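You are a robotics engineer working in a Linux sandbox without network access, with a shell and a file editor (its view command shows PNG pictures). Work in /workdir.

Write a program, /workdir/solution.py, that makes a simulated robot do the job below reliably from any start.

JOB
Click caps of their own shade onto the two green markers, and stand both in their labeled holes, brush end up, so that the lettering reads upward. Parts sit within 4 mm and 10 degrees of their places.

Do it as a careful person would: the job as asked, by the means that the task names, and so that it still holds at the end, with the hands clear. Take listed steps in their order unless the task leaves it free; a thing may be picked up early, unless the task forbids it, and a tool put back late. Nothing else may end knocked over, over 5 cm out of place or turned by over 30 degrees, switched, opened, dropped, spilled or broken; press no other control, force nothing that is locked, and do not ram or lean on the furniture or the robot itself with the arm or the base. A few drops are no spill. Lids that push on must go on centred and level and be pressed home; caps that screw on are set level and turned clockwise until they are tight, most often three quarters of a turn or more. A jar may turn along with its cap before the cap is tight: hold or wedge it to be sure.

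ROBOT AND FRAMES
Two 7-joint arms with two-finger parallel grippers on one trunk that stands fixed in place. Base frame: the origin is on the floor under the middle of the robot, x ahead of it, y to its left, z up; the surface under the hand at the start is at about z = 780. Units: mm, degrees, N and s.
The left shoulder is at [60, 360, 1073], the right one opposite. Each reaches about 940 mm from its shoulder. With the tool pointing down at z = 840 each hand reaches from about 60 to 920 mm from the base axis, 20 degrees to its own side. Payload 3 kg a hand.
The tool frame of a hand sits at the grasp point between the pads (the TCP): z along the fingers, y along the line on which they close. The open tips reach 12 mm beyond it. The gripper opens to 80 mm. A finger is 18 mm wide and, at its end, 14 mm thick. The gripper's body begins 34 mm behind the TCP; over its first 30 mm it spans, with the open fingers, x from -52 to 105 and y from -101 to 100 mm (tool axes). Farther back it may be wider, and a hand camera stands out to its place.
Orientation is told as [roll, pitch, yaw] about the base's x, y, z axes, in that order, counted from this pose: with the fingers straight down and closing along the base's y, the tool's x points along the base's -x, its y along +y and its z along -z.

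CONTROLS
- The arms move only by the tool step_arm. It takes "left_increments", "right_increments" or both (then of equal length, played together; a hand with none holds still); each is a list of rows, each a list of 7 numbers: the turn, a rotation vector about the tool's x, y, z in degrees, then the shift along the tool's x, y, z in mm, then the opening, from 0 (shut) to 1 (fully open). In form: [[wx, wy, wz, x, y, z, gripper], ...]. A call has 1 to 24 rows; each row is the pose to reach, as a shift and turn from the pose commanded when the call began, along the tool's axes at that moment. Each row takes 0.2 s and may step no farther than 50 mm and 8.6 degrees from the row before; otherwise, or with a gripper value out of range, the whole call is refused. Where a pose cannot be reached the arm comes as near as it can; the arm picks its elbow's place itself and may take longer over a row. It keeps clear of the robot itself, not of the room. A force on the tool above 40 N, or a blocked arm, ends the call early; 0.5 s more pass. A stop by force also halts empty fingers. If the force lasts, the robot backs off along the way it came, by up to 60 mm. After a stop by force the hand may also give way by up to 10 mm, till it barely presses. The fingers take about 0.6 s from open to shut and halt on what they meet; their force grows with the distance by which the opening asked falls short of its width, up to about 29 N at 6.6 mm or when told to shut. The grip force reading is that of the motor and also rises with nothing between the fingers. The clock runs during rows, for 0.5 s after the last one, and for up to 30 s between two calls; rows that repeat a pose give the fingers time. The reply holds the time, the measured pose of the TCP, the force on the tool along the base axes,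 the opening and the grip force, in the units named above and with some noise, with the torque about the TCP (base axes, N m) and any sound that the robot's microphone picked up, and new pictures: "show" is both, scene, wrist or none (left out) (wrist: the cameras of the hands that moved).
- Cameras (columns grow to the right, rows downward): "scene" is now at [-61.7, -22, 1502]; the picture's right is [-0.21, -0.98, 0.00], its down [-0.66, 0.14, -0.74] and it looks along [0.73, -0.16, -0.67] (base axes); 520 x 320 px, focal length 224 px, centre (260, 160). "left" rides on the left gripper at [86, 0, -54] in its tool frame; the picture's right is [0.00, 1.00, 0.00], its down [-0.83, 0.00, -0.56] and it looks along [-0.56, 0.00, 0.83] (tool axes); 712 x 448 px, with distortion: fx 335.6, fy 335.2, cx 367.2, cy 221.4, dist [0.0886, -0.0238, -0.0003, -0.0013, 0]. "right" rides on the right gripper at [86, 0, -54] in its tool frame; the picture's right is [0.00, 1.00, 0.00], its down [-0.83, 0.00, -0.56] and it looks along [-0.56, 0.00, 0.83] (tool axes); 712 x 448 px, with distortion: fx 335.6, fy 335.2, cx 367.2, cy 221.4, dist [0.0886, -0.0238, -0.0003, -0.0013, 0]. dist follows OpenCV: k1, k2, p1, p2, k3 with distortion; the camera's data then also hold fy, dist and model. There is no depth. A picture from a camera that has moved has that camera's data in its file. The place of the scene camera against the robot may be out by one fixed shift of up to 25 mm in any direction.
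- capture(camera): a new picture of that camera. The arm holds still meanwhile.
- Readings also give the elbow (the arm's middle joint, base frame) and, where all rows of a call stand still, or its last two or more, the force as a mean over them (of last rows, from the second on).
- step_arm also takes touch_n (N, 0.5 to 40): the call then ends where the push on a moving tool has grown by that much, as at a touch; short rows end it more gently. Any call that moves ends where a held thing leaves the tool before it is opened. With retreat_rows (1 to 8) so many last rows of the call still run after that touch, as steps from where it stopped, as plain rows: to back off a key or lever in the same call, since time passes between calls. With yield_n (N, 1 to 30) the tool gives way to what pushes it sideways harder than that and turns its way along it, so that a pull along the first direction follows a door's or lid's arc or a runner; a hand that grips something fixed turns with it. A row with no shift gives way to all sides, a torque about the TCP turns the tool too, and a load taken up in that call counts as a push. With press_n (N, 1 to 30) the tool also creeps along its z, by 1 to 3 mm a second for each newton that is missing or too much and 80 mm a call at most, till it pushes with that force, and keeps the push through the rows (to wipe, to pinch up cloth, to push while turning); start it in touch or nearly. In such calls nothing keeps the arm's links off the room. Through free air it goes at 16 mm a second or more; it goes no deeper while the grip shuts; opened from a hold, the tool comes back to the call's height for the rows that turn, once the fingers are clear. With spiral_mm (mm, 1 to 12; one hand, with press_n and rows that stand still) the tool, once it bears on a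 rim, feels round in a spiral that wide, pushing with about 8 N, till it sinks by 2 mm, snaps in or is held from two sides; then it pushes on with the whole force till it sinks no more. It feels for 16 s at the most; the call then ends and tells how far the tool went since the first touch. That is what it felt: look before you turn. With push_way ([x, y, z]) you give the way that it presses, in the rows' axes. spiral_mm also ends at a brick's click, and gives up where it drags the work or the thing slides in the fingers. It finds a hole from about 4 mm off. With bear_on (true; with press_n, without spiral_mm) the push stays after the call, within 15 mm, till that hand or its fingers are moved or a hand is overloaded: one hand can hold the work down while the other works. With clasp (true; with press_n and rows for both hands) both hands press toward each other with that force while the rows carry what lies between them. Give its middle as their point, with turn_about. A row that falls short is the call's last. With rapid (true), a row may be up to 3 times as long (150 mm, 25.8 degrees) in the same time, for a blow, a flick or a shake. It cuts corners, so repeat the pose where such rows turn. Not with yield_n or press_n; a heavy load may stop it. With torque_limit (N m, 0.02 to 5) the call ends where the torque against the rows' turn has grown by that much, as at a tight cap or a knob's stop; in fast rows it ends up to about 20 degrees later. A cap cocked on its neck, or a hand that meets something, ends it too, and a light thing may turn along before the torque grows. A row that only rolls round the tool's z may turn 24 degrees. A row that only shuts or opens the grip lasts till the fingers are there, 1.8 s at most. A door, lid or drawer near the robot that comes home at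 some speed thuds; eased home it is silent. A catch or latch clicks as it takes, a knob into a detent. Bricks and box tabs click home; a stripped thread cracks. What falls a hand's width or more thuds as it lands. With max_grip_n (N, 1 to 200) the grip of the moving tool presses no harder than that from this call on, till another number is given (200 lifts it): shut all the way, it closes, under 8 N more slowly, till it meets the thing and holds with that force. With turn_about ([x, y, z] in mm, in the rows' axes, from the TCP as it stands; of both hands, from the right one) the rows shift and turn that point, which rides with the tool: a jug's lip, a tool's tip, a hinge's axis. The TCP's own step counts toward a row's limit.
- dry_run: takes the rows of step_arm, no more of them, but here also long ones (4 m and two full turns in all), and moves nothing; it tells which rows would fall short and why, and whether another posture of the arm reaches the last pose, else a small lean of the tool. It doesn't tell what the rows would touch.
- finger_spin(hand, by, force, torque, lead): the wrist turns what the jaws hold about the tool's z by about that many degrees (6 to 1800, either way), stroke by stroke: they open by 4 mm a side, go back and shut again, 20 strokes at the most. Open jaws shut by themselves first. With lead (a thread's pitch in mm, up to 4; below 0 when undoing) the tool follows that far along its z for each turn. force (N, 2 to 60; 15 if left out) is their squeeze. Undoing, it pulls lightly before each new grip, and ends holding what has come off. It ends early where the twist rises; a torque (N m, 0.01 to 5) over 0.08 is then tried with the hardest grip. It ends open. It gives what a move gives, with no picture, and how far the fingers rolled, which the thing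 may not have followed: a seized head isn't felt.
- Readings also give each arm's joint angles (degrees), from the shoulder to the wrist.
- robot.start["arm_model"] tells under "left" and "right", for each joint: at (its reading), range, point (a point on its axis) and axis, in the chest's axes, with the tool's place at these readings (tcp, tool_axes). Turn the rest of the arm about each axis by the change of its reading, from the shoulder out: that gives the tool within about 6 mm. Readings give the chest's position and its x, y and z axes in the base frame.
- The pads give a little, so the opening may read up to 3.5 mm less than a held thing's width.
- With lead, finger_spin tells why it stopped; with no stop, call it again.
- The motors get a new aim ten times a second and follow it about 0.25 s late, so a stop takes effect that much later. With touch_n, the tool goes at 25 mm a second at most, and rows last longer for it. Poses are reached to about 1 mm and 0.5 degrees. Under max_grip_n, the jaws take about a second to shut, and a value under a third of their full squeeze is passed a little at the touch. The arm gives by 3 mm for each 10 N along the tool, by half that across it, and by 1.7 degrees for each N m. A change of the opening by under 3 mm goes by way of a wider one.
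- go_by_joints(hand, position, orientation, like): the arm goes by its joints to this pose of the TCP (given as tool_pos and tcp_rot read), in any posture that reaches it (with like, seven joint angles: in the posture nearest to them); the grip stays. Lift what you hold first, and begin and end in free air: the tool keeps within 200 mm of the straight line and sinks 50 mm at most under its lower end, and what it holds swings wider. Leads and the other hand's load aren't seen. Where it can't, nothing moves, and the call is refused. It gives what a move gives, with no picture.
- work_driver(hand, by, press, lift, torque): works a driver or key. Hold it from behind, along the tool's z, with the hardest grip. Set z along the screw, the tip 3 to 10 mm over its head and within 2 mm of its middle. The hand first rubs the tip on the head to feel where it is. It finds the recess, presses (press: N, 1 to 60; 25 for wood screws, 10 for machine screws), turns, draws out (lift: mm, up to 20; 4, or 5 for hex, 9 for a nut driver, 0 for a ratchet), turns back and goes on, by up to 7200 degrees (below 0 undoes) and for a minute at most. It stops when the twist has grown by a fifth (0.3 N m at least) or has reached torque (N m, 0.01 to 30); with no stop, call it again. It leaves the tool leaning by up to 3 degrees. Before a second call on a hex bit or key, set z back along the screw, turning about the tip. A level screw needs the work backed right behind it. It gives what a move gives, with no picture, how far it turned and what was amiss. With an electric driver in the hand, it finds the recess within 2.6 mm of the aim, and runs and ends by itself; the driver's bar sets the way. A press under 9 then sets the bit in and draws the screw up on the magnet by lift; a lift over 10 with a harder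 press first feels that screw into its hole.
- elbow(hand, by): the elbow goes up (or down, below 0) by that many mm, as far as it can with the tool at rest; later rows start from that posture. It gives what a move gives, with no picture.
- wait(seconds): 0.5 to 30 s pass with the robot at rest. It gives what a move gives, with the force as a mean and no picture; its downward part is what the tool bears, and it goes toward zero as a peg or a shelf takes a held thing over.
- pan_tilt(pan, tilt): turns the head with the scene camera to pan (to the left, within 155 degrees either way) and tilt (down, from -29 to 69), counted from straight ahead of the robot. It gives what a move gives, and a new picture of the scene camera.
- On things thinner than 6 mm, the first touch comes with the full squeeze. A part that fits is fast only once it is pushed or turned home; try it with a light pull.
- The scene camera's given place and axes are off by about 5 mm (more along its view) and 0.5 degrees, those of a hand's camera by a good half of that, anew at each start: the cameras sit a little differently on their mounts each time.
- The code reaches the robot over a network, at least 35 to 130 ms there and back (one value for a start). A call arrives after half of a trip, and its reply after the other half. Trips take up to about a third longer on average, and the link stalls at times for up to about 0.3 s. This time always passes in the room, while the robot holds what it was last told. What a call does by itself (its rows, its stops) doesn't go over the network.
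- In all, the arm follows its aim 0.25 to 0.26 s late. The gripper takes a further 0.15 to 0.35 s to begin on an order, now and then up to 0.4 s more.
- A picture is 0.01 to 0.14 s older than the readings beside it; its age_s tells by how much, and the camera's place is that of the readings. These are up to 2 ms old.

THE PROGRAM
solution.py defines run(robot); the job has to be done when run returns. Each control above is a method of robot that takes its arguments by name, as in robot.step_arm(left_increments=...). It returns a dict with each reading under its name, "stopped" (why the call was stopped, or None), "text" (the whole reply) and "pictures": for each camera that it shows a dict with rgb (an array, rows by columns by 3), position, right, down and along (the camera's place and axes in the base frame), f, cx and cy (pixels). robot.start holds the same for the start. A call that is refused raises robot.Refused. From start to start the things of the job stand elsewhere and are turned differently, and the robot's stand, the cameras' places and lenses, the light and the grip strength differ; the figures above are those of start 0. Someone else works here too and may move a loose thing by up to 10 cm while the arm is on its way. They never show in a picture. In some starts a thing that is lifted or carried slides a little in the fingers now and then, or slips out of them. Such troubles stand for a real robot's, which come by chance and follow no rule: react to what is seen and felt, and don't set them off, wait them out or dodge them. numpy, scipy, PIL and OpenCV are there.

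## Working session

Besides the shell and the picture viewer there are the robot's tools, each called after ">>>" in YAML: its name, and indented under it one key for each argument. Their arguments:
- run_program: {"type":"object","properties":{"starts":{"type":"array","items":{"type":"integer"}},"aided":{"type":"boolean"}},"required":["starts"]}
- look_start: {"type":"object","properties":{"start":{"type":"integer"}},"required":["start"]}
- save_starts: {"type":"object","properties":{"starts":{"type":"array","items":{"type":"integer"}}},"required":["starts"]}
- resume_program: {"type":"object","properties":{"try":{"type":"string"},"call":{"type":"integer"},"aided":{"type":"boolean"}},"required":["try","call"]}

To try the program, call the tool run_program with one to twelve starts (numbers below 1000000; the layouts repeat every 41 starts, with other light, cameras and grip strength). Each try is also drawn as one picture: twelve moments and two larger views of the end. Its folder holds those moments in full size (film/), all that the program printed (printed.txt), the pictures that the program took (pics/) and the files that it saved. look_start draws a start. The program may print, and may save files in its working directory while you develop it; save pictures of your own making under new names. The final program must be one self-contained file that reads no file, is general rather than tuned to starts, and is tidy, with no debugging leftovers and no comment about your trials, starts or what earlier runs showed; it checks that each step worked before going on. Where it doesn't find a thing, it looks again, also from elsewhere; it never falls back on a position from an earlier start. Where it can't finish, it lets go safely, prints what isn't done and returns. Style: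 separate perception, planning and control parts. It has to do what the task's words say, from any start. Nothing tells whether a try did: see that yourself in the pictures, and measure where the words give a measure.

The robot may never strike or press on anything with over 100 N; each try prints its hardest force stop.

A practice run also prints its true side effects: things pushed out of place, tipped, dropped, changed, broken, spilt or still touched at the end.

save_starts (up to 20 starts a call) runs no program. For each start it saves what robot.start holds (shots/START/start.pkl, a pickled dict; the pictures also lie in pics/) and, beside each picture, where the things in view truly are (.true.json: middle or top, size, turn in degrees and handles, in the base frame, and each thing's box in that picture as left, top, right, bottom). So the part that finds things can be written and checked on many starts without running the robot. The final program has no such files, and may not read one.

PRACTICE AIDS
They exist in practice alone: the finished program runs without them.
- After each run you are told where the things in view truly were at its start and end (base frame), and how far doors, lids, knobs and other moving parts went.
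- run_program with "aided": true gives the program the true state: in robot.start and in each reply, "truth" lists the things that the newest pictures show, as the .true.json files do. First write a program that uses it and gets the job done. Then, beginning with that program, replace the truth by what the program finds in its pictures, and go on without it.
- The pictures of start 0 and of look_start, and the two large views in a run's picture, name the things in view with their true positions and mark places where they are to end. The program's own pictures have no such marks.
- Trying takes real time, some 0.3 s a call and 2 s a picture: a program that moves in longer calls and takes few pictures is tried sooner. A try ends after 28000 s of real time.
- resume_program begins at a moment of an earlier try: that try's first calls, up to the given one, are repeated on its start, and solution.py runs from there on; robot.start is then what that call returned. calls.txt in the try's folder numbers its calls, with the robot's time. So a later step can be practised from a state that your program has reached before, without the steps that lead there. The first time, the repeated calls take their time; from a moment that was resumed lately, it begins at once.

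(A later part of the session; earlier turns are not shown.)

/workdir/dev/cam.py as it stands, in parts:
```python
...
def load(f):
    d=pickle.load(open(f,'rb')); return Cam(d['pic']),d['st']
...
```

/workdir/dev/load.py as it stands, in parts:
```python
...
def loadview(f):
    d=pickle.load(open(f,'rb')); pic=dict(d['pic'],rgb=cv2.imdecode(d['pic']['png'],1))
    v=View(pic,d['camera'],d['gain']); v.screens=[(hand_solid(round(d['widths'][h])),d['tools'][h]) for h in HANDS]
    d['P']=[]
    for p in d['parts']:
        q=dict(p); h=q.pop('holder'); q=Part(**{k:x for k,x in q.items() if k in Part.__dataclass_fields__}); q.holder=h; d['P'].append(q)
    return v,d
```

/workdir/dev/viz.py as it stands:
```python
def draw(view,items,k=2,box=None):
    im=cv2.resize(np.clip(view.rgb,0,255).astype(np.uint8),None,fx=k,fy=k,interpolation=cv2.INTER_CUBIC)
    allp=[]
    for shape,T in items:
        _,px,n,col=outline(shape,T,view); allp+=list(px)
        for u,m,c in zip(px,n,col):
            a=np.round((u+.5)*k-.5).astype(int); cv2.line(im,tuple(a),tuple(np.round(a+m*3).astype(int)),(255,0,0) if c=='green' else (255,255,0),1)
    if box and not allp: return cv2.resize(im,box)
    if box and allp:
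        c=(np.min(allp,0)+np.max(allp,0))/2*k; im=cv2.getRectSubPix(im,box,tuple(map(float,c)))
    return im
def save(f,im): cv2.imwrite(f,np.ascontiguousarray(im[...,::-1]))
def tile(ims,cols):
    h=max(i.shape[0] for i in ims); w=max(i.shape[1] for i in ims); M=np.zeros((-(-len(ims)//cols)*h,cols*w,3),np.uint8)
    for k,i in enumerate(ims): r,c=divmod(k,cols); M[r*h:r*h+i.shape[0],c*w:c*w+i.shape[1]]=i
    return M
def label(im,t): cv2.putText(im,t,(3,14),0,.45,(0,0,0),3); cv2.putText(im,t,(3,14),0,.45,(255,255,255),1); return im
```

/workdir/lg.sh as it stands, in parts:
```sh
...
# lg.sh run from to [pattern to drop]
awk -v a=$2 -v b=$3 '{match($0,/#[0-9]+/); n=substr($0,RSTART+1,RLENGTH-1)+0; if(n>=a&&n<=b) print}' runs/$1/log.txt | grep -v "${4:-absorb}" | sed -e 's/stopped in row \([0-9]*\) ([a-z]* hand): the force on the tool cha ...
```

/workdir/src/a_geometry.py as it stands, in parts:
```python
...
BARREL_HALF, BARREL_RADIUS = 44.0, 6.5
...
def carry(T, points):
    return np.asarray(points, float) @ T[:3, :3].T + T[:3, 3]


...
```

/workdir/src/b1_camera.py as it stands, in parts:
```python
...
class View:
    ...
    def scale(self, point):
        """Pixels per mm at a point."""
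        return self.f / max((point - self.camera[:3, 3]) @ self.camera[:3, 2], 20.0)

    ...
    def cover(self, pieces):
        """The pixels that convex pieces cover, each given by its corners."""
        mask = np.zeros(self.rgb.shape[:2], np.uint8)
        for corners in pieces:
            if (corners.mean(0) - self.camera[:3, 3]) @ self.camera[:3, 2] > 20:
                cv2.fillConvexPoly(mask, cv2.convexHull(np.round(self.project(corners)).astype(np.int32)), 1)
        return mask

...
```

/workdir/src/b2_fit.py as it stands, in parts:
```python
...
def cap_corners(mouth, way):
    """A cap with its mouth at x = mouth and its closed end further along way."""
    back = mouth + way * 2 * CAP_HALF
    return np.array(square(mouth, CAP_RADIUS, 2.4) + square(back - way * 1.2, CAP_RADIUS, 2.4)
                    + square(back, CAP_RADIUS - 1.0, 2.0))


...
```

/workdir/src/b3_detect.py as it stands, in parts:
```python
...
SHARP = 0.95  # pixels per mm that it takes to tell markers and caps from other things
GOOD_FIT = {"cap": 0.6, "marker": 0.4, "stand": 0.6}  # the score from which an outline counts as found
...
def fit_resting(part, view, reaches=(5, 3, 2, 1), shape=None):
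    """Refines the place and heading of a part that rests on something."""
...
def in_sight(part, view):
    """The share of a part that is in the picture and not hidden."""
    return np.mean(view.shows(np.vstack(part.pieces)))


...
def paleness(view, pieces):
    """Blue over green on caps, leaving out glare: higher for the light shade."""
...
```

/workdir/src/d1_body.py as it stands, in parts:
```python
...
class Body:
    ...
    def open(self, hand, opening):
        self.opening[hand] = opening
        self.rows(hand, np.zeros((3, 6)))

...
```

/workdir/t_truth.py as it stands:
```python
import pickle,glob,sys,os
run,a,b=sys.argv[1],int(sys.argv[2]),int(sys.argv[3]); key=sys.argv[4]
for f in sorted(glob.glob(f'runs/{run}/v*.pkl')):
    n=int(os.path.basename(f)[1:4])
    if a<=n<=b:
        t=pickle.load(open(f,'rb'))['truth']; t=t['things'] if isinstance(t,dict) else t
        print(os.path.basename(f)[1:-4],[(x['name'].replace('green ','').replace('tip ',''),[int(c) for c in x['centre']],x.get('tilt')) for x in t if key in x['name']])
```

```bash
cd /workdir; sed -n 96,116p runs/028_start22/log.txt | sed -e 's/  */ /g' -e 's/ up-\?0.00//g' -e 's/ l-\?0.00//g'| cut -c1-330; ls runs/028_start22 | grep "v3[23]" | tr '\n' ' '; python3 t_truth.py 028_start22 325 345 "green marker"
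```

```text
[538s #309] step_arm left [610.1, 6.6, 945.3] F [0.3, 1.1, -3.3] w 12.9 None ['heard: snap']
[538s #309] pushed -0/1 -3/2 -6/1 0/0 0/1 -0/0 0/1 -2/1 -3/1
[543s #313] pull 4.1
[549s #316] lay_down right
[567s #324] step_arm right [490.5, 52.6, 802.0] F [1.0, -0.5, -0.2] w 12.3 None []
[567s #324] slide right err [-0.4 0.2 -0.1] [ 0.2 -0.1 -0.3] other [ 510.3 532.3 1000.3] [ 0.7 -0.7 0. ]
[569s #325] step_arm right [490.6, 53.2, 800.6] F [1.4, 0.3, 0.4] w 12.3 stopped in row 6 (right hand): the force on the tool changed by as much as was asked; the commanded pose now lies on the row's line, as far along as the tool got []
[569s #325] slide right err [-0.3 0.8 12.5] [ 0.1 -0.1 -0.2] other [ 510.3 532.2 1000.3] [0.8 0.3 0.4]
[573s #328] inspect_stand left
[579s #331] absorb v331_left_inspect_stand <dark marker [520.6 192.6 787.5] h-90 c[-1, 1] s0.71 l3.32> missing []
[579s #331] pick left <light marker [485. 52.2 786.8] h0 c[-1, 1] s0.77 l2.85> stand
[583s #333] absorb v333_left_inspect <light marker [490. 53. 787.5] h0 c[-1, 1] s0.92 l2.85> <dark stand [660.1 312. 826. ] h90 c[] s0.96> missing []
[590s #336] absorb v336_left_inspect <light marker [489.6 52.6 787.5] h0 c[-1, 1] s0.95 l4.34> <light marker [519.6 191.5 787.5] h-90 c[-1, 1] s0.88 l3.32> missing ['the dark green marker', 'the light green marker']
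[590s #336] inspected <light marker [489.8 52.9 786.5] h0 c[-1, 1] s0.95 l5.99>
[602s #341] step_arm left [525.7, 53.3, 802.3] F [-0.5, -0.1, 0.5] w 32.2 None []
[602s #341] slide left err [0.6 0. 0.2] [-0.1 -0. 0.1] other [ 509.7 -419.9 999.8] [-0.1 0.1 -0. ]
[605s #342] step_arm left [525.0, 53.2, 795.3] F [-0.8, 0.8, 0.7] w 32.2 None []
[605s #342] slide left err [-0.1 -0.1 -0.8] [-0.1 -0. 0.1] other [ 509.7 -419.9 999.8] [-0.5 0.5 0.7]
[608s #344] picked <light marker [489.4 53. 863.9] h1 c[-1, 1] s0.94 l5.99 grip[25.8 0. 25.1] a-150.0 b-0.0> 12.7
[611s #348] absorb v348_left_survey missing ['the dark green marker', 'the light green marker']
[624s #356] absorb v356_right_survey missing ['the dark green marker', 'the light green marker']
v320_right_lay_down.pkl v331_left_inspect_stand.pkl v333_left_inspect.pkl v336_left_inspect.pkl v339_left_pick.pkl 331_left_inspect_stand [('light marker', [505, 53, 787], 90), ('dark marker', [520, 178, 787], 90)]
333_left_inspect [('light marker', [505, 53, 787], 90), ('dark marker', [520, 178, 787], 90)]
336_left_inspect [('light marker', [505, 53, 787], 90), ('dark marker', [520, 178, 787], 90)]
339_left_pick [('light marker', [505, 53, 787], 90), ('dark marker', [520, 178, 787], 90)]
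```

```bash
cd /workdir; cat > t_shade.py <<'E'
exec(open('dev/load.py').read())
R=[]
for run in sys.argv[2:]:
    for f in sorted(glob.glob(f'{run}/v*.pkl'))[:75]:
        if not f.endswith(('survey.pkl','inspect.pkl','inspect_stand.pkl','examine.pkl','pick.pkl')): continue
        v,d=loadview(f); t=d['truth']; t=t['things'] if isinstance(t,dict) else t
        for p in d['P']:
            if p.kind=='stand' or p.grip is not None or p.stood or (p.kind=='marker' and not p.capped): continue
            if v.scale(p.position)<SHARP or in_sight(p,v)<1: continue
            p=fit_resting(p,v)
            if p.score<GOOD_FIT[p.kind]: continue
            tr=[x for x in t if x['name'].endswith('green marker' if p.kind=='marker' else 'tip cap')]
            if not tr: continue
            tr=min(tr,key=lambda x:np.linalg.norm(x['centre']-p.position))
            pcs=p.pieces if p.kind=='cap' else [carry(p.pose,cap_corners(e*BARREL_HALF,e)) for e in p.capped]
            mask=cv2.erode(v.cover(pcs),np.ones((3,3),np.uint8)); rgb=v.rgb[mask>0]
            R.append((f[5:-4],p.kind,tr['name'].split()[0],float(paleness(v,pcs)),p.sharpness,rgb))
pickle.dump(R,open(sys.argv[1],'wb'))
E
(OMP_NUM_THREADS=1 python3 t_shade.py /tmp/s1.pkl runs/028* & OMP_NUM_THREADS=1 python3 t_shade.py /tmp/s2.pkl runs/027* runs/026* runs/025*; wait); python3 - <<'E'
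import pickle,numpy as np
R=pickle.load(open('/tmp/s1.pkl','rb'))+pickle.load(open('/tmp/s2.pkl','rb'))
for sh in('dark','light'):
    a=np.array([r[3] for r in R if r[2]==sh]); print(sh,len(a),np.percentile(a,[0,1,5,25,50,75,95,99,100]).round(2))
for r in R:
    if (r[3]>0.46 if r[2]=='dark' else r[3]<0.50): print(r[0],r[1],r[2],round(r[3],2),round(r[4],1),np.median(r[5],0).round())
E
```

```text
dark 383 [0.27 0.3  0.32 0.34 0.36 0.37 0.43 0.48 0.51]
light 645 [0.37 0.38 0.54 0.56 0.57 0.57 0.6  0.63 0.65]
028_start22/v088_right_pick cap dark 0.51 2.1 [136. 183.  93.]
028_start22/v336_left_inspect marker dark 0.48 1.4 [178. 235. 120.]
028_start24/v499_left_inspect marker dark 0.48 1.4 [148. 200. 104.]
028_start28/v286_left_inspect marker dark 0.49 1.4 [177. 227. 122.]
028_start30/v283_left_inspect marker dark 0.48 1.4 [176. 235. 122.]
028_start32/v280_left_inspect marker dark 0.48 1.4 [144. 194. 101.]
028_start34/v284_left_inspect marker dark 0.48 1.4 [150. 204. 103.]
026_start10/v386_left_inspect marker dark 0.48 1.2 [154. 207. 109.]
025_start13/v291_left_inspect_stand cap light 0.38 1.3 [ 77. 126.  50.]
025_start13/v297_left_survey cap light 0.38 1.3 [ 74. 123.  48.]
025_start13/v301_left_inspect_stand cap light 0.39 1.3 [ 74. 122.  48.]
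025_start13/v307_left_survey cap light 0.38 1.3 [ 67. 112.  44.]
025_start13/v311_left_inspect_stand cap light 0.38 1.3 [ 72. 119.  46.]
025_start13/v317_left_survey cap light 0.37 1.3 [ 67. 112.  43.]
025_start13/v321_left_inspect_stand cap light 0.38 1.3 [ 71. 118.  47.]
025_start13/v327_left_survey cap light 0.38 1.3 [ 78. 129.  51.]
025_start13/v331_left_inspect_stand cap light 0.38 1.3 [ 74. 122.  48.]
025_start13/v337_left_survey cap light 0.37 1.3 [ 72. 119.  47.]
```

```bash
cd /workdir; ls; wc -l src/*; cat mk.sh
```

```text
__pycache__
ba.pkl
ba.py
cal.pkl
crop.py
dev
fing.py
lg.sh
m1.py
m2.py
m3.py
m4.py
m5.py
mk.sh
mont.py
old
pics
raw.py
rows0.pkl
rows20.pkl
runs
shots
show.py
sm.sh
solution.py
src
start0
t_askew.py
t_cal.py
t_capcrop.py
t_chk.py
t_crop.py
t_crop2.py
t_det.py
t_fit.py
t_held.py
t_heldall.py
t_lint.py
t_moved.py
t_pairs.py
t_plan.py
t_shade.py
t_sum.py
t_truth.py
t_views.py
t_wave.py
t_x.py
tab.py
tv.sh
v
  169 src/a_geometry.py
  162 src/b1_camera.py
  122 src/b2_fit.py
  345 src/b3_detect.py
  123 src/b4_world.py
   83 src/c1_arm.py
  366 src/c2_plan.py
  132 src/d1_body.py
  453 src/d2_job.py
 1955 total
#!/bin/bash
cd /workdir; python3 - "$@" <<'P'
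import glob,re,sys
s='\n\n\n'.join(open(f).read().strip('\n') for f in sorted(glob.glob('src/*.py')))+'\n'
s=re.sub(r'(# -{20}.*)\n+(?=class |def |@)',r'\1\n\n\n',s)
s+=''.join(open(f'dev/{f}.py').read() for f in sys.argv[1:])
open('solution.py','w').write(s)
P
python3 -m py_compile solution.py && wc -l solution.py
```

```bash
cd /workdir; cat src/b3_detect.py src/b4_world.py
```

```text
# ---------------------------------------------------------------- perception: finding the parts

SHARP = 0.95  # pixels per mm that it takes to tell markers and caps from other things
GOOD_FIT = {"cap": 0.6, "marker": 0.4, "stand": 0.6}  # the score from which an outline counts as found


@dataclass(eq=False)
class Part:
    """A cap, a marker or the stand, as last seen or felt."""
    kind: str
    pose: np.ndarray
    capped: set = field(default_factory=set)  # a marker's ends (1, -1) that wear a cap
    score: float = 0.0  # how well its outline fitted
    sharpness: float = 0.0  # pixels per mm of the view that it is known from
    shade: str = ""  # of the stand: the shade of the hole at +x
    lean: float = 0.0  # evidence that +x is the mouth or the brush end
    grip: np.ndarray = None  # its pose in the tool frame while it is held
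    misses: int = 0  # how often a cap has failed to click on
    misfits: set = field(default_factory=set)  # a marker's ends that a cap would not stay on
    stood: bool = False

    @property
    def shape(self):
        if self.kind == "marker":
            return marker_shape(self.capped)
        return cap_shape() if self.kind == "cap" else stand_shape()

    @property
    def solid(self):
        return part_solid(self.kind, frozenset(self.capped))

    @property
    def pieces(self):
        return [carry(self.pose, corners) for _, corners in self.shape]

    @property
    def position(self):
        return self.pose[:3, 3]

    @property
    def upright(self):
        return abs(self.pose[2, 0]) > 0.8

    @property
    def open_ends(self):
        return sorted({-1, 1} - self.capped)

    def revise(self, T):
        """Takes a new pose; what was known of its way round counts only if the axis has stayed."""
        self.lean *= T[:3, 0] @ self.pose[:3, 0] > 0.9
        self.pose = T

    def flip(self):
        self.pose = self.pose @ turn(z=180)
        self.capped = {-end for end in self.capped}
        self.lean = -self.lean


def blobs(view, colour, z):
    """Middle, direction, length and width on the plane at height z of each patch of a colour."""
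    mask = (view.likeness[colour] > 0.5).astype(np.uint8)
    mask = cv2.morphologyEx(mask, cv2.MORPH_CLOSE, np.ones((3, 3), np.uint8))
    for contour in cv2.findContours(mask, cv2.RETR_EXTERNAL, cv2.CHAIN_APPROX_NONE)[0]:
        if len(contour) >= 12:
            points = view.on_plane(contour[:, 0], z)[:, :2].astype(np.float32)
            middle, (a, b), angle = cv2.minAreaRect(points)
            if np.hypot(*middle) < WORK_RADIUS and view.scale(np.r_[middle, z]) > 0.8 * SHARP:
                yield np.r_[middle, z], angle + (90 if b > a else 0), max(a, b), min(a, b)


def fit_resting(part, view, reaches=(5, 3, 2, 1), shape=None):
    """Refines the place and heading of a part that rests on something."""
    start = part.pose

    def place(p):
        return shift(*(start[:3, 3] + [p[0], p[1], 0])) @ turn(z=p[2]) @ pose(rotation=start[:3, :3])

    params, part.score = fit_shape(shape or part.shape, place, (20, 20, 20), [view], reaches)
    part.pose = place(params)
    part.sharpness = view.scale(part.position)
    return part


def fit_askew(part, guesses, views):
    """The pose of a part that may lean or lie on something, from several views, and its least score in them."""
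    fits, eye = [], views[-1].camera[:3, 3]
    for rise, guess in itertools.product((0, 8, 16), guesses):
        start = shift(*(eye - guess[:3, 3]) * rise / (eye[2] - guess[2, 3])) @ guess

        def place(p):
            return shift(*p[:3]) @ start @ turn(*p[3:])

        roll = 20 if abs(guess[2, 0]) > 0.4 else 0.1
        T = place(fit_shape(part.shape, place, (20, 20, 20, roll, 10, 10), views, (7, 4, 2, 1, 0.8))[0])
        fits.append((T, min(outline_score(part.shape, T, [view]) for view in views)))
        if fits[-1][1] > 0.75:
            break
    return max(fits, key=lambda fit: fit[1])


def fit_held(part, views):
    """A held part's pose in the fingers, where it can slide and tilt but hardly turn aside, and its score.

    The views are told in the tool frame of the holding hand.
    """
    def place(p):
        return shift(y=p[1]) @ turn(y=p[3]) @ turn(z=p[4]) @ shift(*p[2] * across) @ part.grip @ shift(p[0])

    def fit(params, reaches):
        return fit_shape(part.shape, place, (8, 0.4, 3, 8, 0.7), views, reaches, params)

    def merit(params):
        return outline_score(part.shape, place(params), views) - abs(params[0]) / 1000

    across, reach = np.cross(part.grip[:3, 0], [0, 1, 0]), 0.6 * part.solid.points[:, 0].max()
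    params = max((fit((0, 0, 0, tilt, 0), (6, 4, 2))[0] for tilt in (0, -12, 12)), key=merit)
    params = max((np.r_[slide, params[1:]] for slide in np.arange(-reach, reach, 1.2)), key=merit)
    params, score = fit(params, (2, 1, 0.8, 0.8))
    return place(params), score


def in_sight(part, view):
    """The share of a part that is in the picture and not hidden."""
    return np.mean(view.shows(np.vstack(part.pieces)))


def colours_at(view, T, points):
    pixels = view.project(carry(T, points))
    return np.stack([sample(view.rgb[..., c], pixels) for c in range(3)], -1)


def paleness(view, pieces):
    """Blue over green on caps, leaving out glare: higher for the light shade."""
    mask = cv2.erode(view.cover(pieces), np.ones((3, 3), np.uint8))
    rgb = view.rgb[(mask > 0) & (view.likeness["green"] > 0.5)]
    if len(rgb) < 3:
        return PALE
    rgb = rgb[rgb[:, 1] >= np.percentile(rgb[:, 1], 30)]
    return np.percentile(rgb[:, 2] / rgb[:, 1], 30)


def shade_of(view, pieces):
    return SHADES[int(paleness(view, pieces) > PALE)]


def table_picture(view, image, z, middle, half, step):
    """A picture resampled on the level plane at height z, rows along x; also what is seen, and where."""
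    x, y = np.meshgrid(*(np.arange(m - half, m + half, step) for m in middle[:2]), indexing="ij")
    points = np.stack([x, y, np.full_like(x, z)], -1)
    pixels = view.project(points).astype(np.float32)
    return cv2.remap(image, pixels[..., 0], pixels[..., 1], cv2.INTER_LINEAR), view.shows(points), points


def contrast(image, inner, outer):
    """At each pixel, the mean under one mask less the mean under another."""
    return cv2.filter2D(image, -1, np.float32(inner / inner.sum() - outer / outer.sum()))


def scan_plane(view, images, z, angles, match):
    """Slides and turns a pattern over the plane at height z; yields its best scores and poses, best first.

    match gets the resampled images and the pattern's own x and y, and gives a score for each place.
    """
    middle = view.on_plane([view.matrix[:2, 2]], z)[0]
    maps, seen, points = zip(*(table_picture(view, image, z, middle, 340, 2.0) for image in images))
    grid = np.stack(np.meshgrid(*[np.arange(-46, 47, 2.0)] * 2, indexing="ij"), -1)
    scores = np.array([match(*maps, *np.moveaxis(grid @ turn(z=angle)[:2, :2], -1, 0)) for angle in angles])
    best, points = scores.max(0) * seen[0] * (np.hypot(*points[0].T[:2]).T < WORK_RADIUS), points[0]
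    while True:
        i, j = np.unravel_index(best.argmax(), best.shape)
        T = shift(*points[i, j]) @ turn(z=angles[scores[:, i, j].argmax()])
        yield best[i, j], T
        best[np.all(np.abs(carry(inverse(T), points.reshape(-1, 3))[:, :2]) < (90, 14), 1).reshape(best.shape)] = 0


def markers_along(view, T):
    """The markers, with or without caps, that best explain the colours along a line."""
    x, y = np.meshgrid(np.arange(-115, 116.0), np.arange(-6, 6.1))
    pixels = view.project(carry(T, np.stack([x, y, 0 * x], -1)))
    teal, green = (2 * np.sort(sample(view.likeness[colour], pixels), axis=0)[-width:].mean(0) - 0.8
                   for colour, width in (("teal", 5), ("green", 10)))

    def agreement(offset, capped):
        at = x[0] - offset
        low, high = (BARREL_HALF if end in capped else NECK_END - 2 for end in (-1, 1))
        return (teal[(at > -low) & (at < high)].sum()
                + sum(green[np.abs(end * at - BARREL_HALF - CAP_HALF) < CAP_HALF].sum() for end in capped))

    guesses = [max((agreement(offset, capped), offset, capped) for offset in range(-35, 36))
               for capped in ((), (1,), (-1,), (1, -1))]
    return [Part("marker", T @ shift(offset), set(capped))
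            for merit, offset, capped in guesses if merit > max(guesses)[0] - 20]


def overlap(view, pieces, others):
    """The share of some pieces that lies, in the picture, on others."""
    mask = view.cover(pieces) > 0
    return view.cover(others)[mask].sum() / max(mask.sum(), 1)


def distinct(view, parts):
    """Of parts that explain the same pixels, those that fit best."""
    kept = []
    for part in sorted(parts, key=lambda p: -p.score):
        if all(overlap(view, part.pieces, other.pieces) < 0.3 for other in kept):
            kept.append(part)
    return kept


def find_markers(view):
    """Teal barrels with a green cap or a green nib at an end."""
    def bar(teal, x, y):
        flanks = [contrast(teal, (np.abs(x) < 44) & (np.abs(y) < 5), (np.abs(x) < 44) & (np.abs(y - side) < 3))
                  for side in (-14, 14)]
        return np.minimum(*flanks)

    fits, scan = [], scan_plane(view, [view.likeness["teal"]], TABLE_Z + BARREL_RADIUS + 1, range(0, 180, 9), bar)
    for match, T in itertools.islice(scan, 6):
        if match < 0.25:
            break
        barrel = fit_resting(Part("marker", T), view, (5, 3), marker_shape(())[:1])
        fits += [fit_resting(marker, view, (4, 3, 2, 1)) for marker in markers_along(view, barrel.pose)]
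    found = []
    tips = [[[end * x, y, 0] for x in range(62, 72) for y in (-1, 0, 1)] for end in (1, -1)]
    for marker in distinct(view, fits):
        green = np.sort(sample(view.likeness["green"], view.project(carry(marker.pose, tips))), axis=1)[:, -4]
        plain = in_sight(marker, view) == 1 and marker.sharpness > SHARP
        if plain and marker.score > GOOD_FIT["marker"] and green.max() > 0.4:
            if marker.capped:
                marker.shade = shade_of(view, [carry(marker.pose, cap_corners(end * BARREL_HALF, end))
                                               for end in marker.capped])
            found.append(marker)
    return found


def seems_loose(cap, view):
    """Whether all round a cap can be seen, and no barrel goes on from an end of it."""
    around = carry(cap.pose, cap_corners(CAP_HALF, -1) * [1.3, 1.6, 1.6])
    beyond = [view.project(carry(cap.pose, [[end * (CAP_HALF + x), y, 0] for x in range(3, 30, 3) for y in (-4, 0, 4)]))
              for end in (1, -1)]
    return view.shows(around).all() and max(sample(view.likeness["teal"], pixels).mean() for pixels in beyond) < 0.6


def green_patches(view):
    """Where a cap might lie, to judge by the green patches; a long patch may hold one at either end."""
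    for middle, angle, length, width in blobs(view, "green", TABLE_Z + CAP_RADIUS):
        if 12 < length < 100 and 8 < width < 55:
            for way in (0, -1, 1) if length > 45 else (0,):
                yield shift(*middle) @ turn(z=angle) @ shift(way * (length / 2 - 14))


def find_caps(view):
    """Green things with the outline of a lying or standing cap."""
    fits = []
    for patch in green_patches(view):
        raised = view.on_plane(view.project(patch[:3, 3]), TABLE_Z + CAP_HALF)[0]
        guesses = [patch @ turn(z=angle) for angle in (0, -25, 25, 90)]
        guesses += [shift(*raised) @ turn(z=angle) @ turn(y=90) for angle in (0, 30, 60)]
        fits += [fit_resting(Part("cap", T), view, (6, 3, 1.5, 1)) for T in guesses]
    found = [cap for cap in distinct(view, fits)
             if cap.score > GOOD_FIT["cap"] and cap.sharpness > SHARP and in_sight(cap, view) > 0.6]
    for cap in found:
        cap.shade = shade_of(view, cap.pieces)
    return found


def find_tumbled_cap(patches, views):
    """A cap in any pose, leaning too, that makes one of the last view's patches; or None."""
    ways = [(angle, 90) for angle in (0, 30, 60)] + [(angle, 0) for angle in range(0, 180, 45)]
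    ways += itertools.product(range(0, 360, 60), (60, 30))
    for patch in patches:
        cap = Part("cap", patch, sharpness=views[-1].scale(patch[:3, 3]))
        cap.pose, cap.score = fit_askew(cap, [patch @ turn(z=angle) @ turn(y=pitch) for angle, pitch in ways], views)
        if cap.score > GOOD_FIT["cap"] and cap.position[2] > TABLE_Z + 3 and seems_loose(cap, views[-1]):
            cap.shade = shade_of(views[-1], cap.pieces)
            return cap


def shows_top(stand, view):
    """Whether a view looks down on the stand and has nearly all of it in sight."""
    steep = unit(view.camera[:3, 3] - stand.position)[2] > 0.7
    return steep and view.shows(carry(stand.pose, stand.solid.points * [1, 1, 0])).mean() > 0.7


def find_stand(view):
    """The stand, by its two dark holes beside two green labels."""
    def top(light, green, x, y):
        x = np.abs(np.abs(x) - HOLE_PITCH)
        face = (x < 19) & (np.abs(y) < 25)
        hole, label = (x < 7) & (np.abs(y) < 7), (x < 15) & (np.abs(y - 18) < 5)
        wood = face & ~label & ((x > 10) | (np.abs(y) > 10))
        return np.clip(contrast(light, wood, hole), 0, 1.5) * contrast(green, label, face & ~label)

    light = np.log(cv2.GaussianBlur(view.rgb[..., 0], (0, 0), 1) + 20)
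    match, T = next(scan_plane(view, [light, view.likeness["green"]], TABLE_Z + STAND_HEIGHT, range(0, 360, 10), top))
    stand = fit_resting(Part("stand", T), view, (4, 2, 1, 0.8))
    if match < 0.15 or stand.score < GOOD_FIT["stand"] or not shows_top(stand, view):
        return None
    reds = [np.percentile(colours_at(view, stand.pose, [[s * HOLE_PITCH + x, y, 0] for x in range(-13, 14)
                                                        for y in (14, 18, 22)])[:, 0], 75) for s in (1, -1)]
    stand.shade = SHADES[int(reds[0] > reds[1])]
    return stand


def face_pictures(part, view, radius, x, y):
    """The brightness, on a grid, of each long face that is turned to the camera."""
    grid = np.stack([*np.meshgrid(x, y), np.zeros((len(y), len(x)))], -1)
    for roll in (0, 90, 180, 270):
        face = part.pose @ turn(x=roll) @ shift(z=radius)
        if face[:3, 2] @ unit(view.camera[:3, 3] - face[:3, 3]) > 0.45:
            yield np.log(colours_at(view, face, grid).mean(-1) + 10)


def read_grooves(cap, view):
    """Evidence that a cap's mouth is at +x: three grooves ring its closed half."""
    x, evidence = np.arange(-14, 14.1, 0.25), 0.0
    for face in face_pictures(cap, view, CAP_RADIUS, x, np.arange(-3, 3.1, 0.5)):
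        ripple = face.mean(0) - gaussian_filter1d(face.mean(0), 5)
        closed, mouth = (abs(np.mean((ripple * np.exp(2j * np.pi * x / 3.5))[np.abs(x - middle) < 5.25]))
                         for middle in (-8, 8))
        evidence += (closed - mouth) / (closed + mouth + 0.004)
    return evidence


def read_lettering(marker, view):
    """Evidence that a marker's lettering reads toward +x: the wave beside it has a crest in its middle."""
    step, evidence = 0.25, 0.0
    x, y = np.meshgrid(np.arange(-15, 15.1, step), np.arange(-3, 3.1, step))
    wave = np.exp(-0.5 * ((y - 2 * np.cos(2 * np.pi * x / 7.25)) / 0.8) ** 2) * (np.abs(x) < 12.7)
    for face in face_pictures(marker, view, BARREL_RADIUS, np.arange(-43, 43.1, step), np.arange(-4.5, 4.6, step)):
        face = np.float32(face - np.median(face, axis=1, keepdims=True))
        forward, backward = (cv2.matchTemplate(face, np.float32(w - w.mean(1, keepdims=True)), cv2.TM_CCOEFF_NORMED)
                             [:, np.r_[:18, -18:0]].max() for w in (wave, wave[::-1]))
        evidence += 3 * (forward - backward) * ramp(max(forward, backward), 0.4, 0.6)
    return evidence


def clutter_map(view, middle):
    """Points of the table round middle, and for each whether it is unseen or unlike bare table."""
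    rgb, seen, points = table_picture(view, cv2.GaussianBlur(view.rgb, (0, 0), 2), TABLE_Z, middle, 300, 5.0)
    logs = np.log(rgb + 10)
    looks = np.dstack([logs.mean(-1) / 0.9, (logs[..., 0] - logs[..., 1]) / 0.17, (logs[..., 1] - logs[..., 2]) / 0.2])
    usual = np.median(looks[seen & (np.linalg.norm(points - middle, axis=-1) < 200)], axis=0)
    return points.reshape(-1, 3), (~seen | (np.abs(looks - usual).max(-1) > 1)).ravel()

# ---------------------------------------------------------------- perception: the state of the table


class World:
    """The stand, the green markers and the loose caps, as far as they are known."""

    def __init__(self):
        self.parts = []
        self.hints = []  # places where something was lost from sight
        self.front = None  # a place on the table before the stand, as that was first seen

    def of(self, kind, shade=None):
        return [part for part in self.parts if part.kind == kind and shade in (None, part.shade)]

    @property
    def resting(self):
        return [part for part in self.parts if part.grip is None]

    @property
    def loose(self):
        return [part for part in self.resting if part.kind != "stand" and not part.stood]

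    @property
    def stand(self):
        return next(iter(self.of("stand")), None)

    def missing(self, shades):
        """What has not been found of the things that the markers of some shades need."""
        lacking = [] if self.stand else ["the stand"]
        for shade in shades:
            markers = self.of("marker", shade)
            if len(markers) != 1:
                lacking.append(f"the {shade} green marker")
            elif len(self.of("cap", shade)) < len(markers[0].open_ends):
                lacking.append(f"a {shade} green cap")
        return lacking

    def progress(self):
        return sum(len(marker.capped) + marker.stood for marker in self.of("marker"))

    def forget(self, part):
        self.parts.remove(part)
        self.hints.append(part.position.copy())

    def absorb(self, view):
        """Takes in what a view shows; returns the parts that were seen in it."""
        view = view.behind(part for part in self.parts if part.stood)
        self.follow_stand(view)
        bare, view = view, view.behind(self.of("stand"))
        seen = [self.merge(part, view) for part in find_markers(view)]
        others = seen + [marker for marker in self.of("marker") if in_sight(marker, view) < 1]
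        seen += [self.merge(cap, view) for cap in find_caps(view)
                 if seems_loose(cap, bare) and not self.is_explained(cap, others, view)]
        for part in self.loose:
            if part not in seen and self.is_gone(part, view, seen):
                self.forget(part)
        self.settle_shades()
        return seen

    def follow_stand(self, view):
        """Drops the stand if a view shows that it has left its place, and looks for it while it is unknown."""
        if self.stand and shows_top(self.stand, view) and not self.is_in_place(self.stand, view):
            self.forget(self.stand)
        if not self.stand and (stand := find_stand(view)):
            self.parts.append(stand)
            for marker in self.parts:
                if marker.stood:
                    marker.pose = self.place(marker.shade)
            if self.front is None:
                self.front = stand.position * [1, 1, 0] + [-140, 0, TABLE_Z]

    @staticmethod
    def is_in_place(part, view, within=5.0):
        seen = fit_resting(copy.copy(part), view, (4, 2, 1, 0.8))
        return seen.score > GOOD_FIT[part.kind] and gap(seen.pose, part.pose)[0] < within

    @staticmethod
    def is_explained(part, seen, view):
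        """Whether other parts take up a part's place in the picture."""
        return overlap(view, part.pieces, [piece for other in seen for piece in other.pieces]) > 0.6

    def strange_patches(self, view):
        """The green patches in a view that no known part accounts for."""
        view = view.behind(self.parts)
        return [patch for patch in green_patches(view) if view.shows(patch[None, :3, 3])[0]]

    def is_gone(self, part, view, seen):
        """Whether a view shows a part's place well, and the part isn't there."""
        return (in_sight(part, view) == 1 and view.scale(part.position) > SHARP
                and (self.is_explained(part, seen, view) or fit_resting(copy.copy(part), view, (4, 2)).score < 0.2))

    def merge(self, new, view):
        """Adds a newly seen part, or brings the known part at its place up to date."""
        old = next((old for old in self.loose
                    if old.kind == new.kind and overlap(view, new.pieces, old.pieces) > 0.3), None)
        if old is None:
            self.parts.append(new)
            return new
        surer = new.sharpness * new.score > 0.8 * old.sharpness * old.score or gap(old.pose, new.pose)[0] > 12
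        if surer and (old.kind == "marker" or new.score > outline_score(old.shape, old.pose, [view])):
            if new.pose[:3, 0] @ old.pose[:3, 0] < 0:
                new.flip()
            old.revise(new.pose)
            old.capped, old.score, old.sharpness = new.capped, new.score, new.sharpness
            old.shade = new.shade or old.shade
        return old

    def settle_shades(self):
        """A marker without caps has the shade that the other marker has not."""
        markers = self.of("marker")
        if len(markers) == 2:
            for marker, other in itertools.permutations(markers):
                if other.capped and not marker.capped:
                    marker.shade = SHADES[1 - SHADES.index(other.shade)]

    def hole(self, shade):
        """The pose of the mouth of the hole that is labeled with a shade."""
        return self.stand.pose @ shift(HOLE_PITCH if shade == self.stand.shade else -HOLE_PITCH)

    def place(self, shade):
        """The pose of a marker that stands in its hole, brush end up."""
        return self.hole(shade) @ shift(z=CAPPED_HALF - HOLE_DEPTH) @ turn(y=-90)
```

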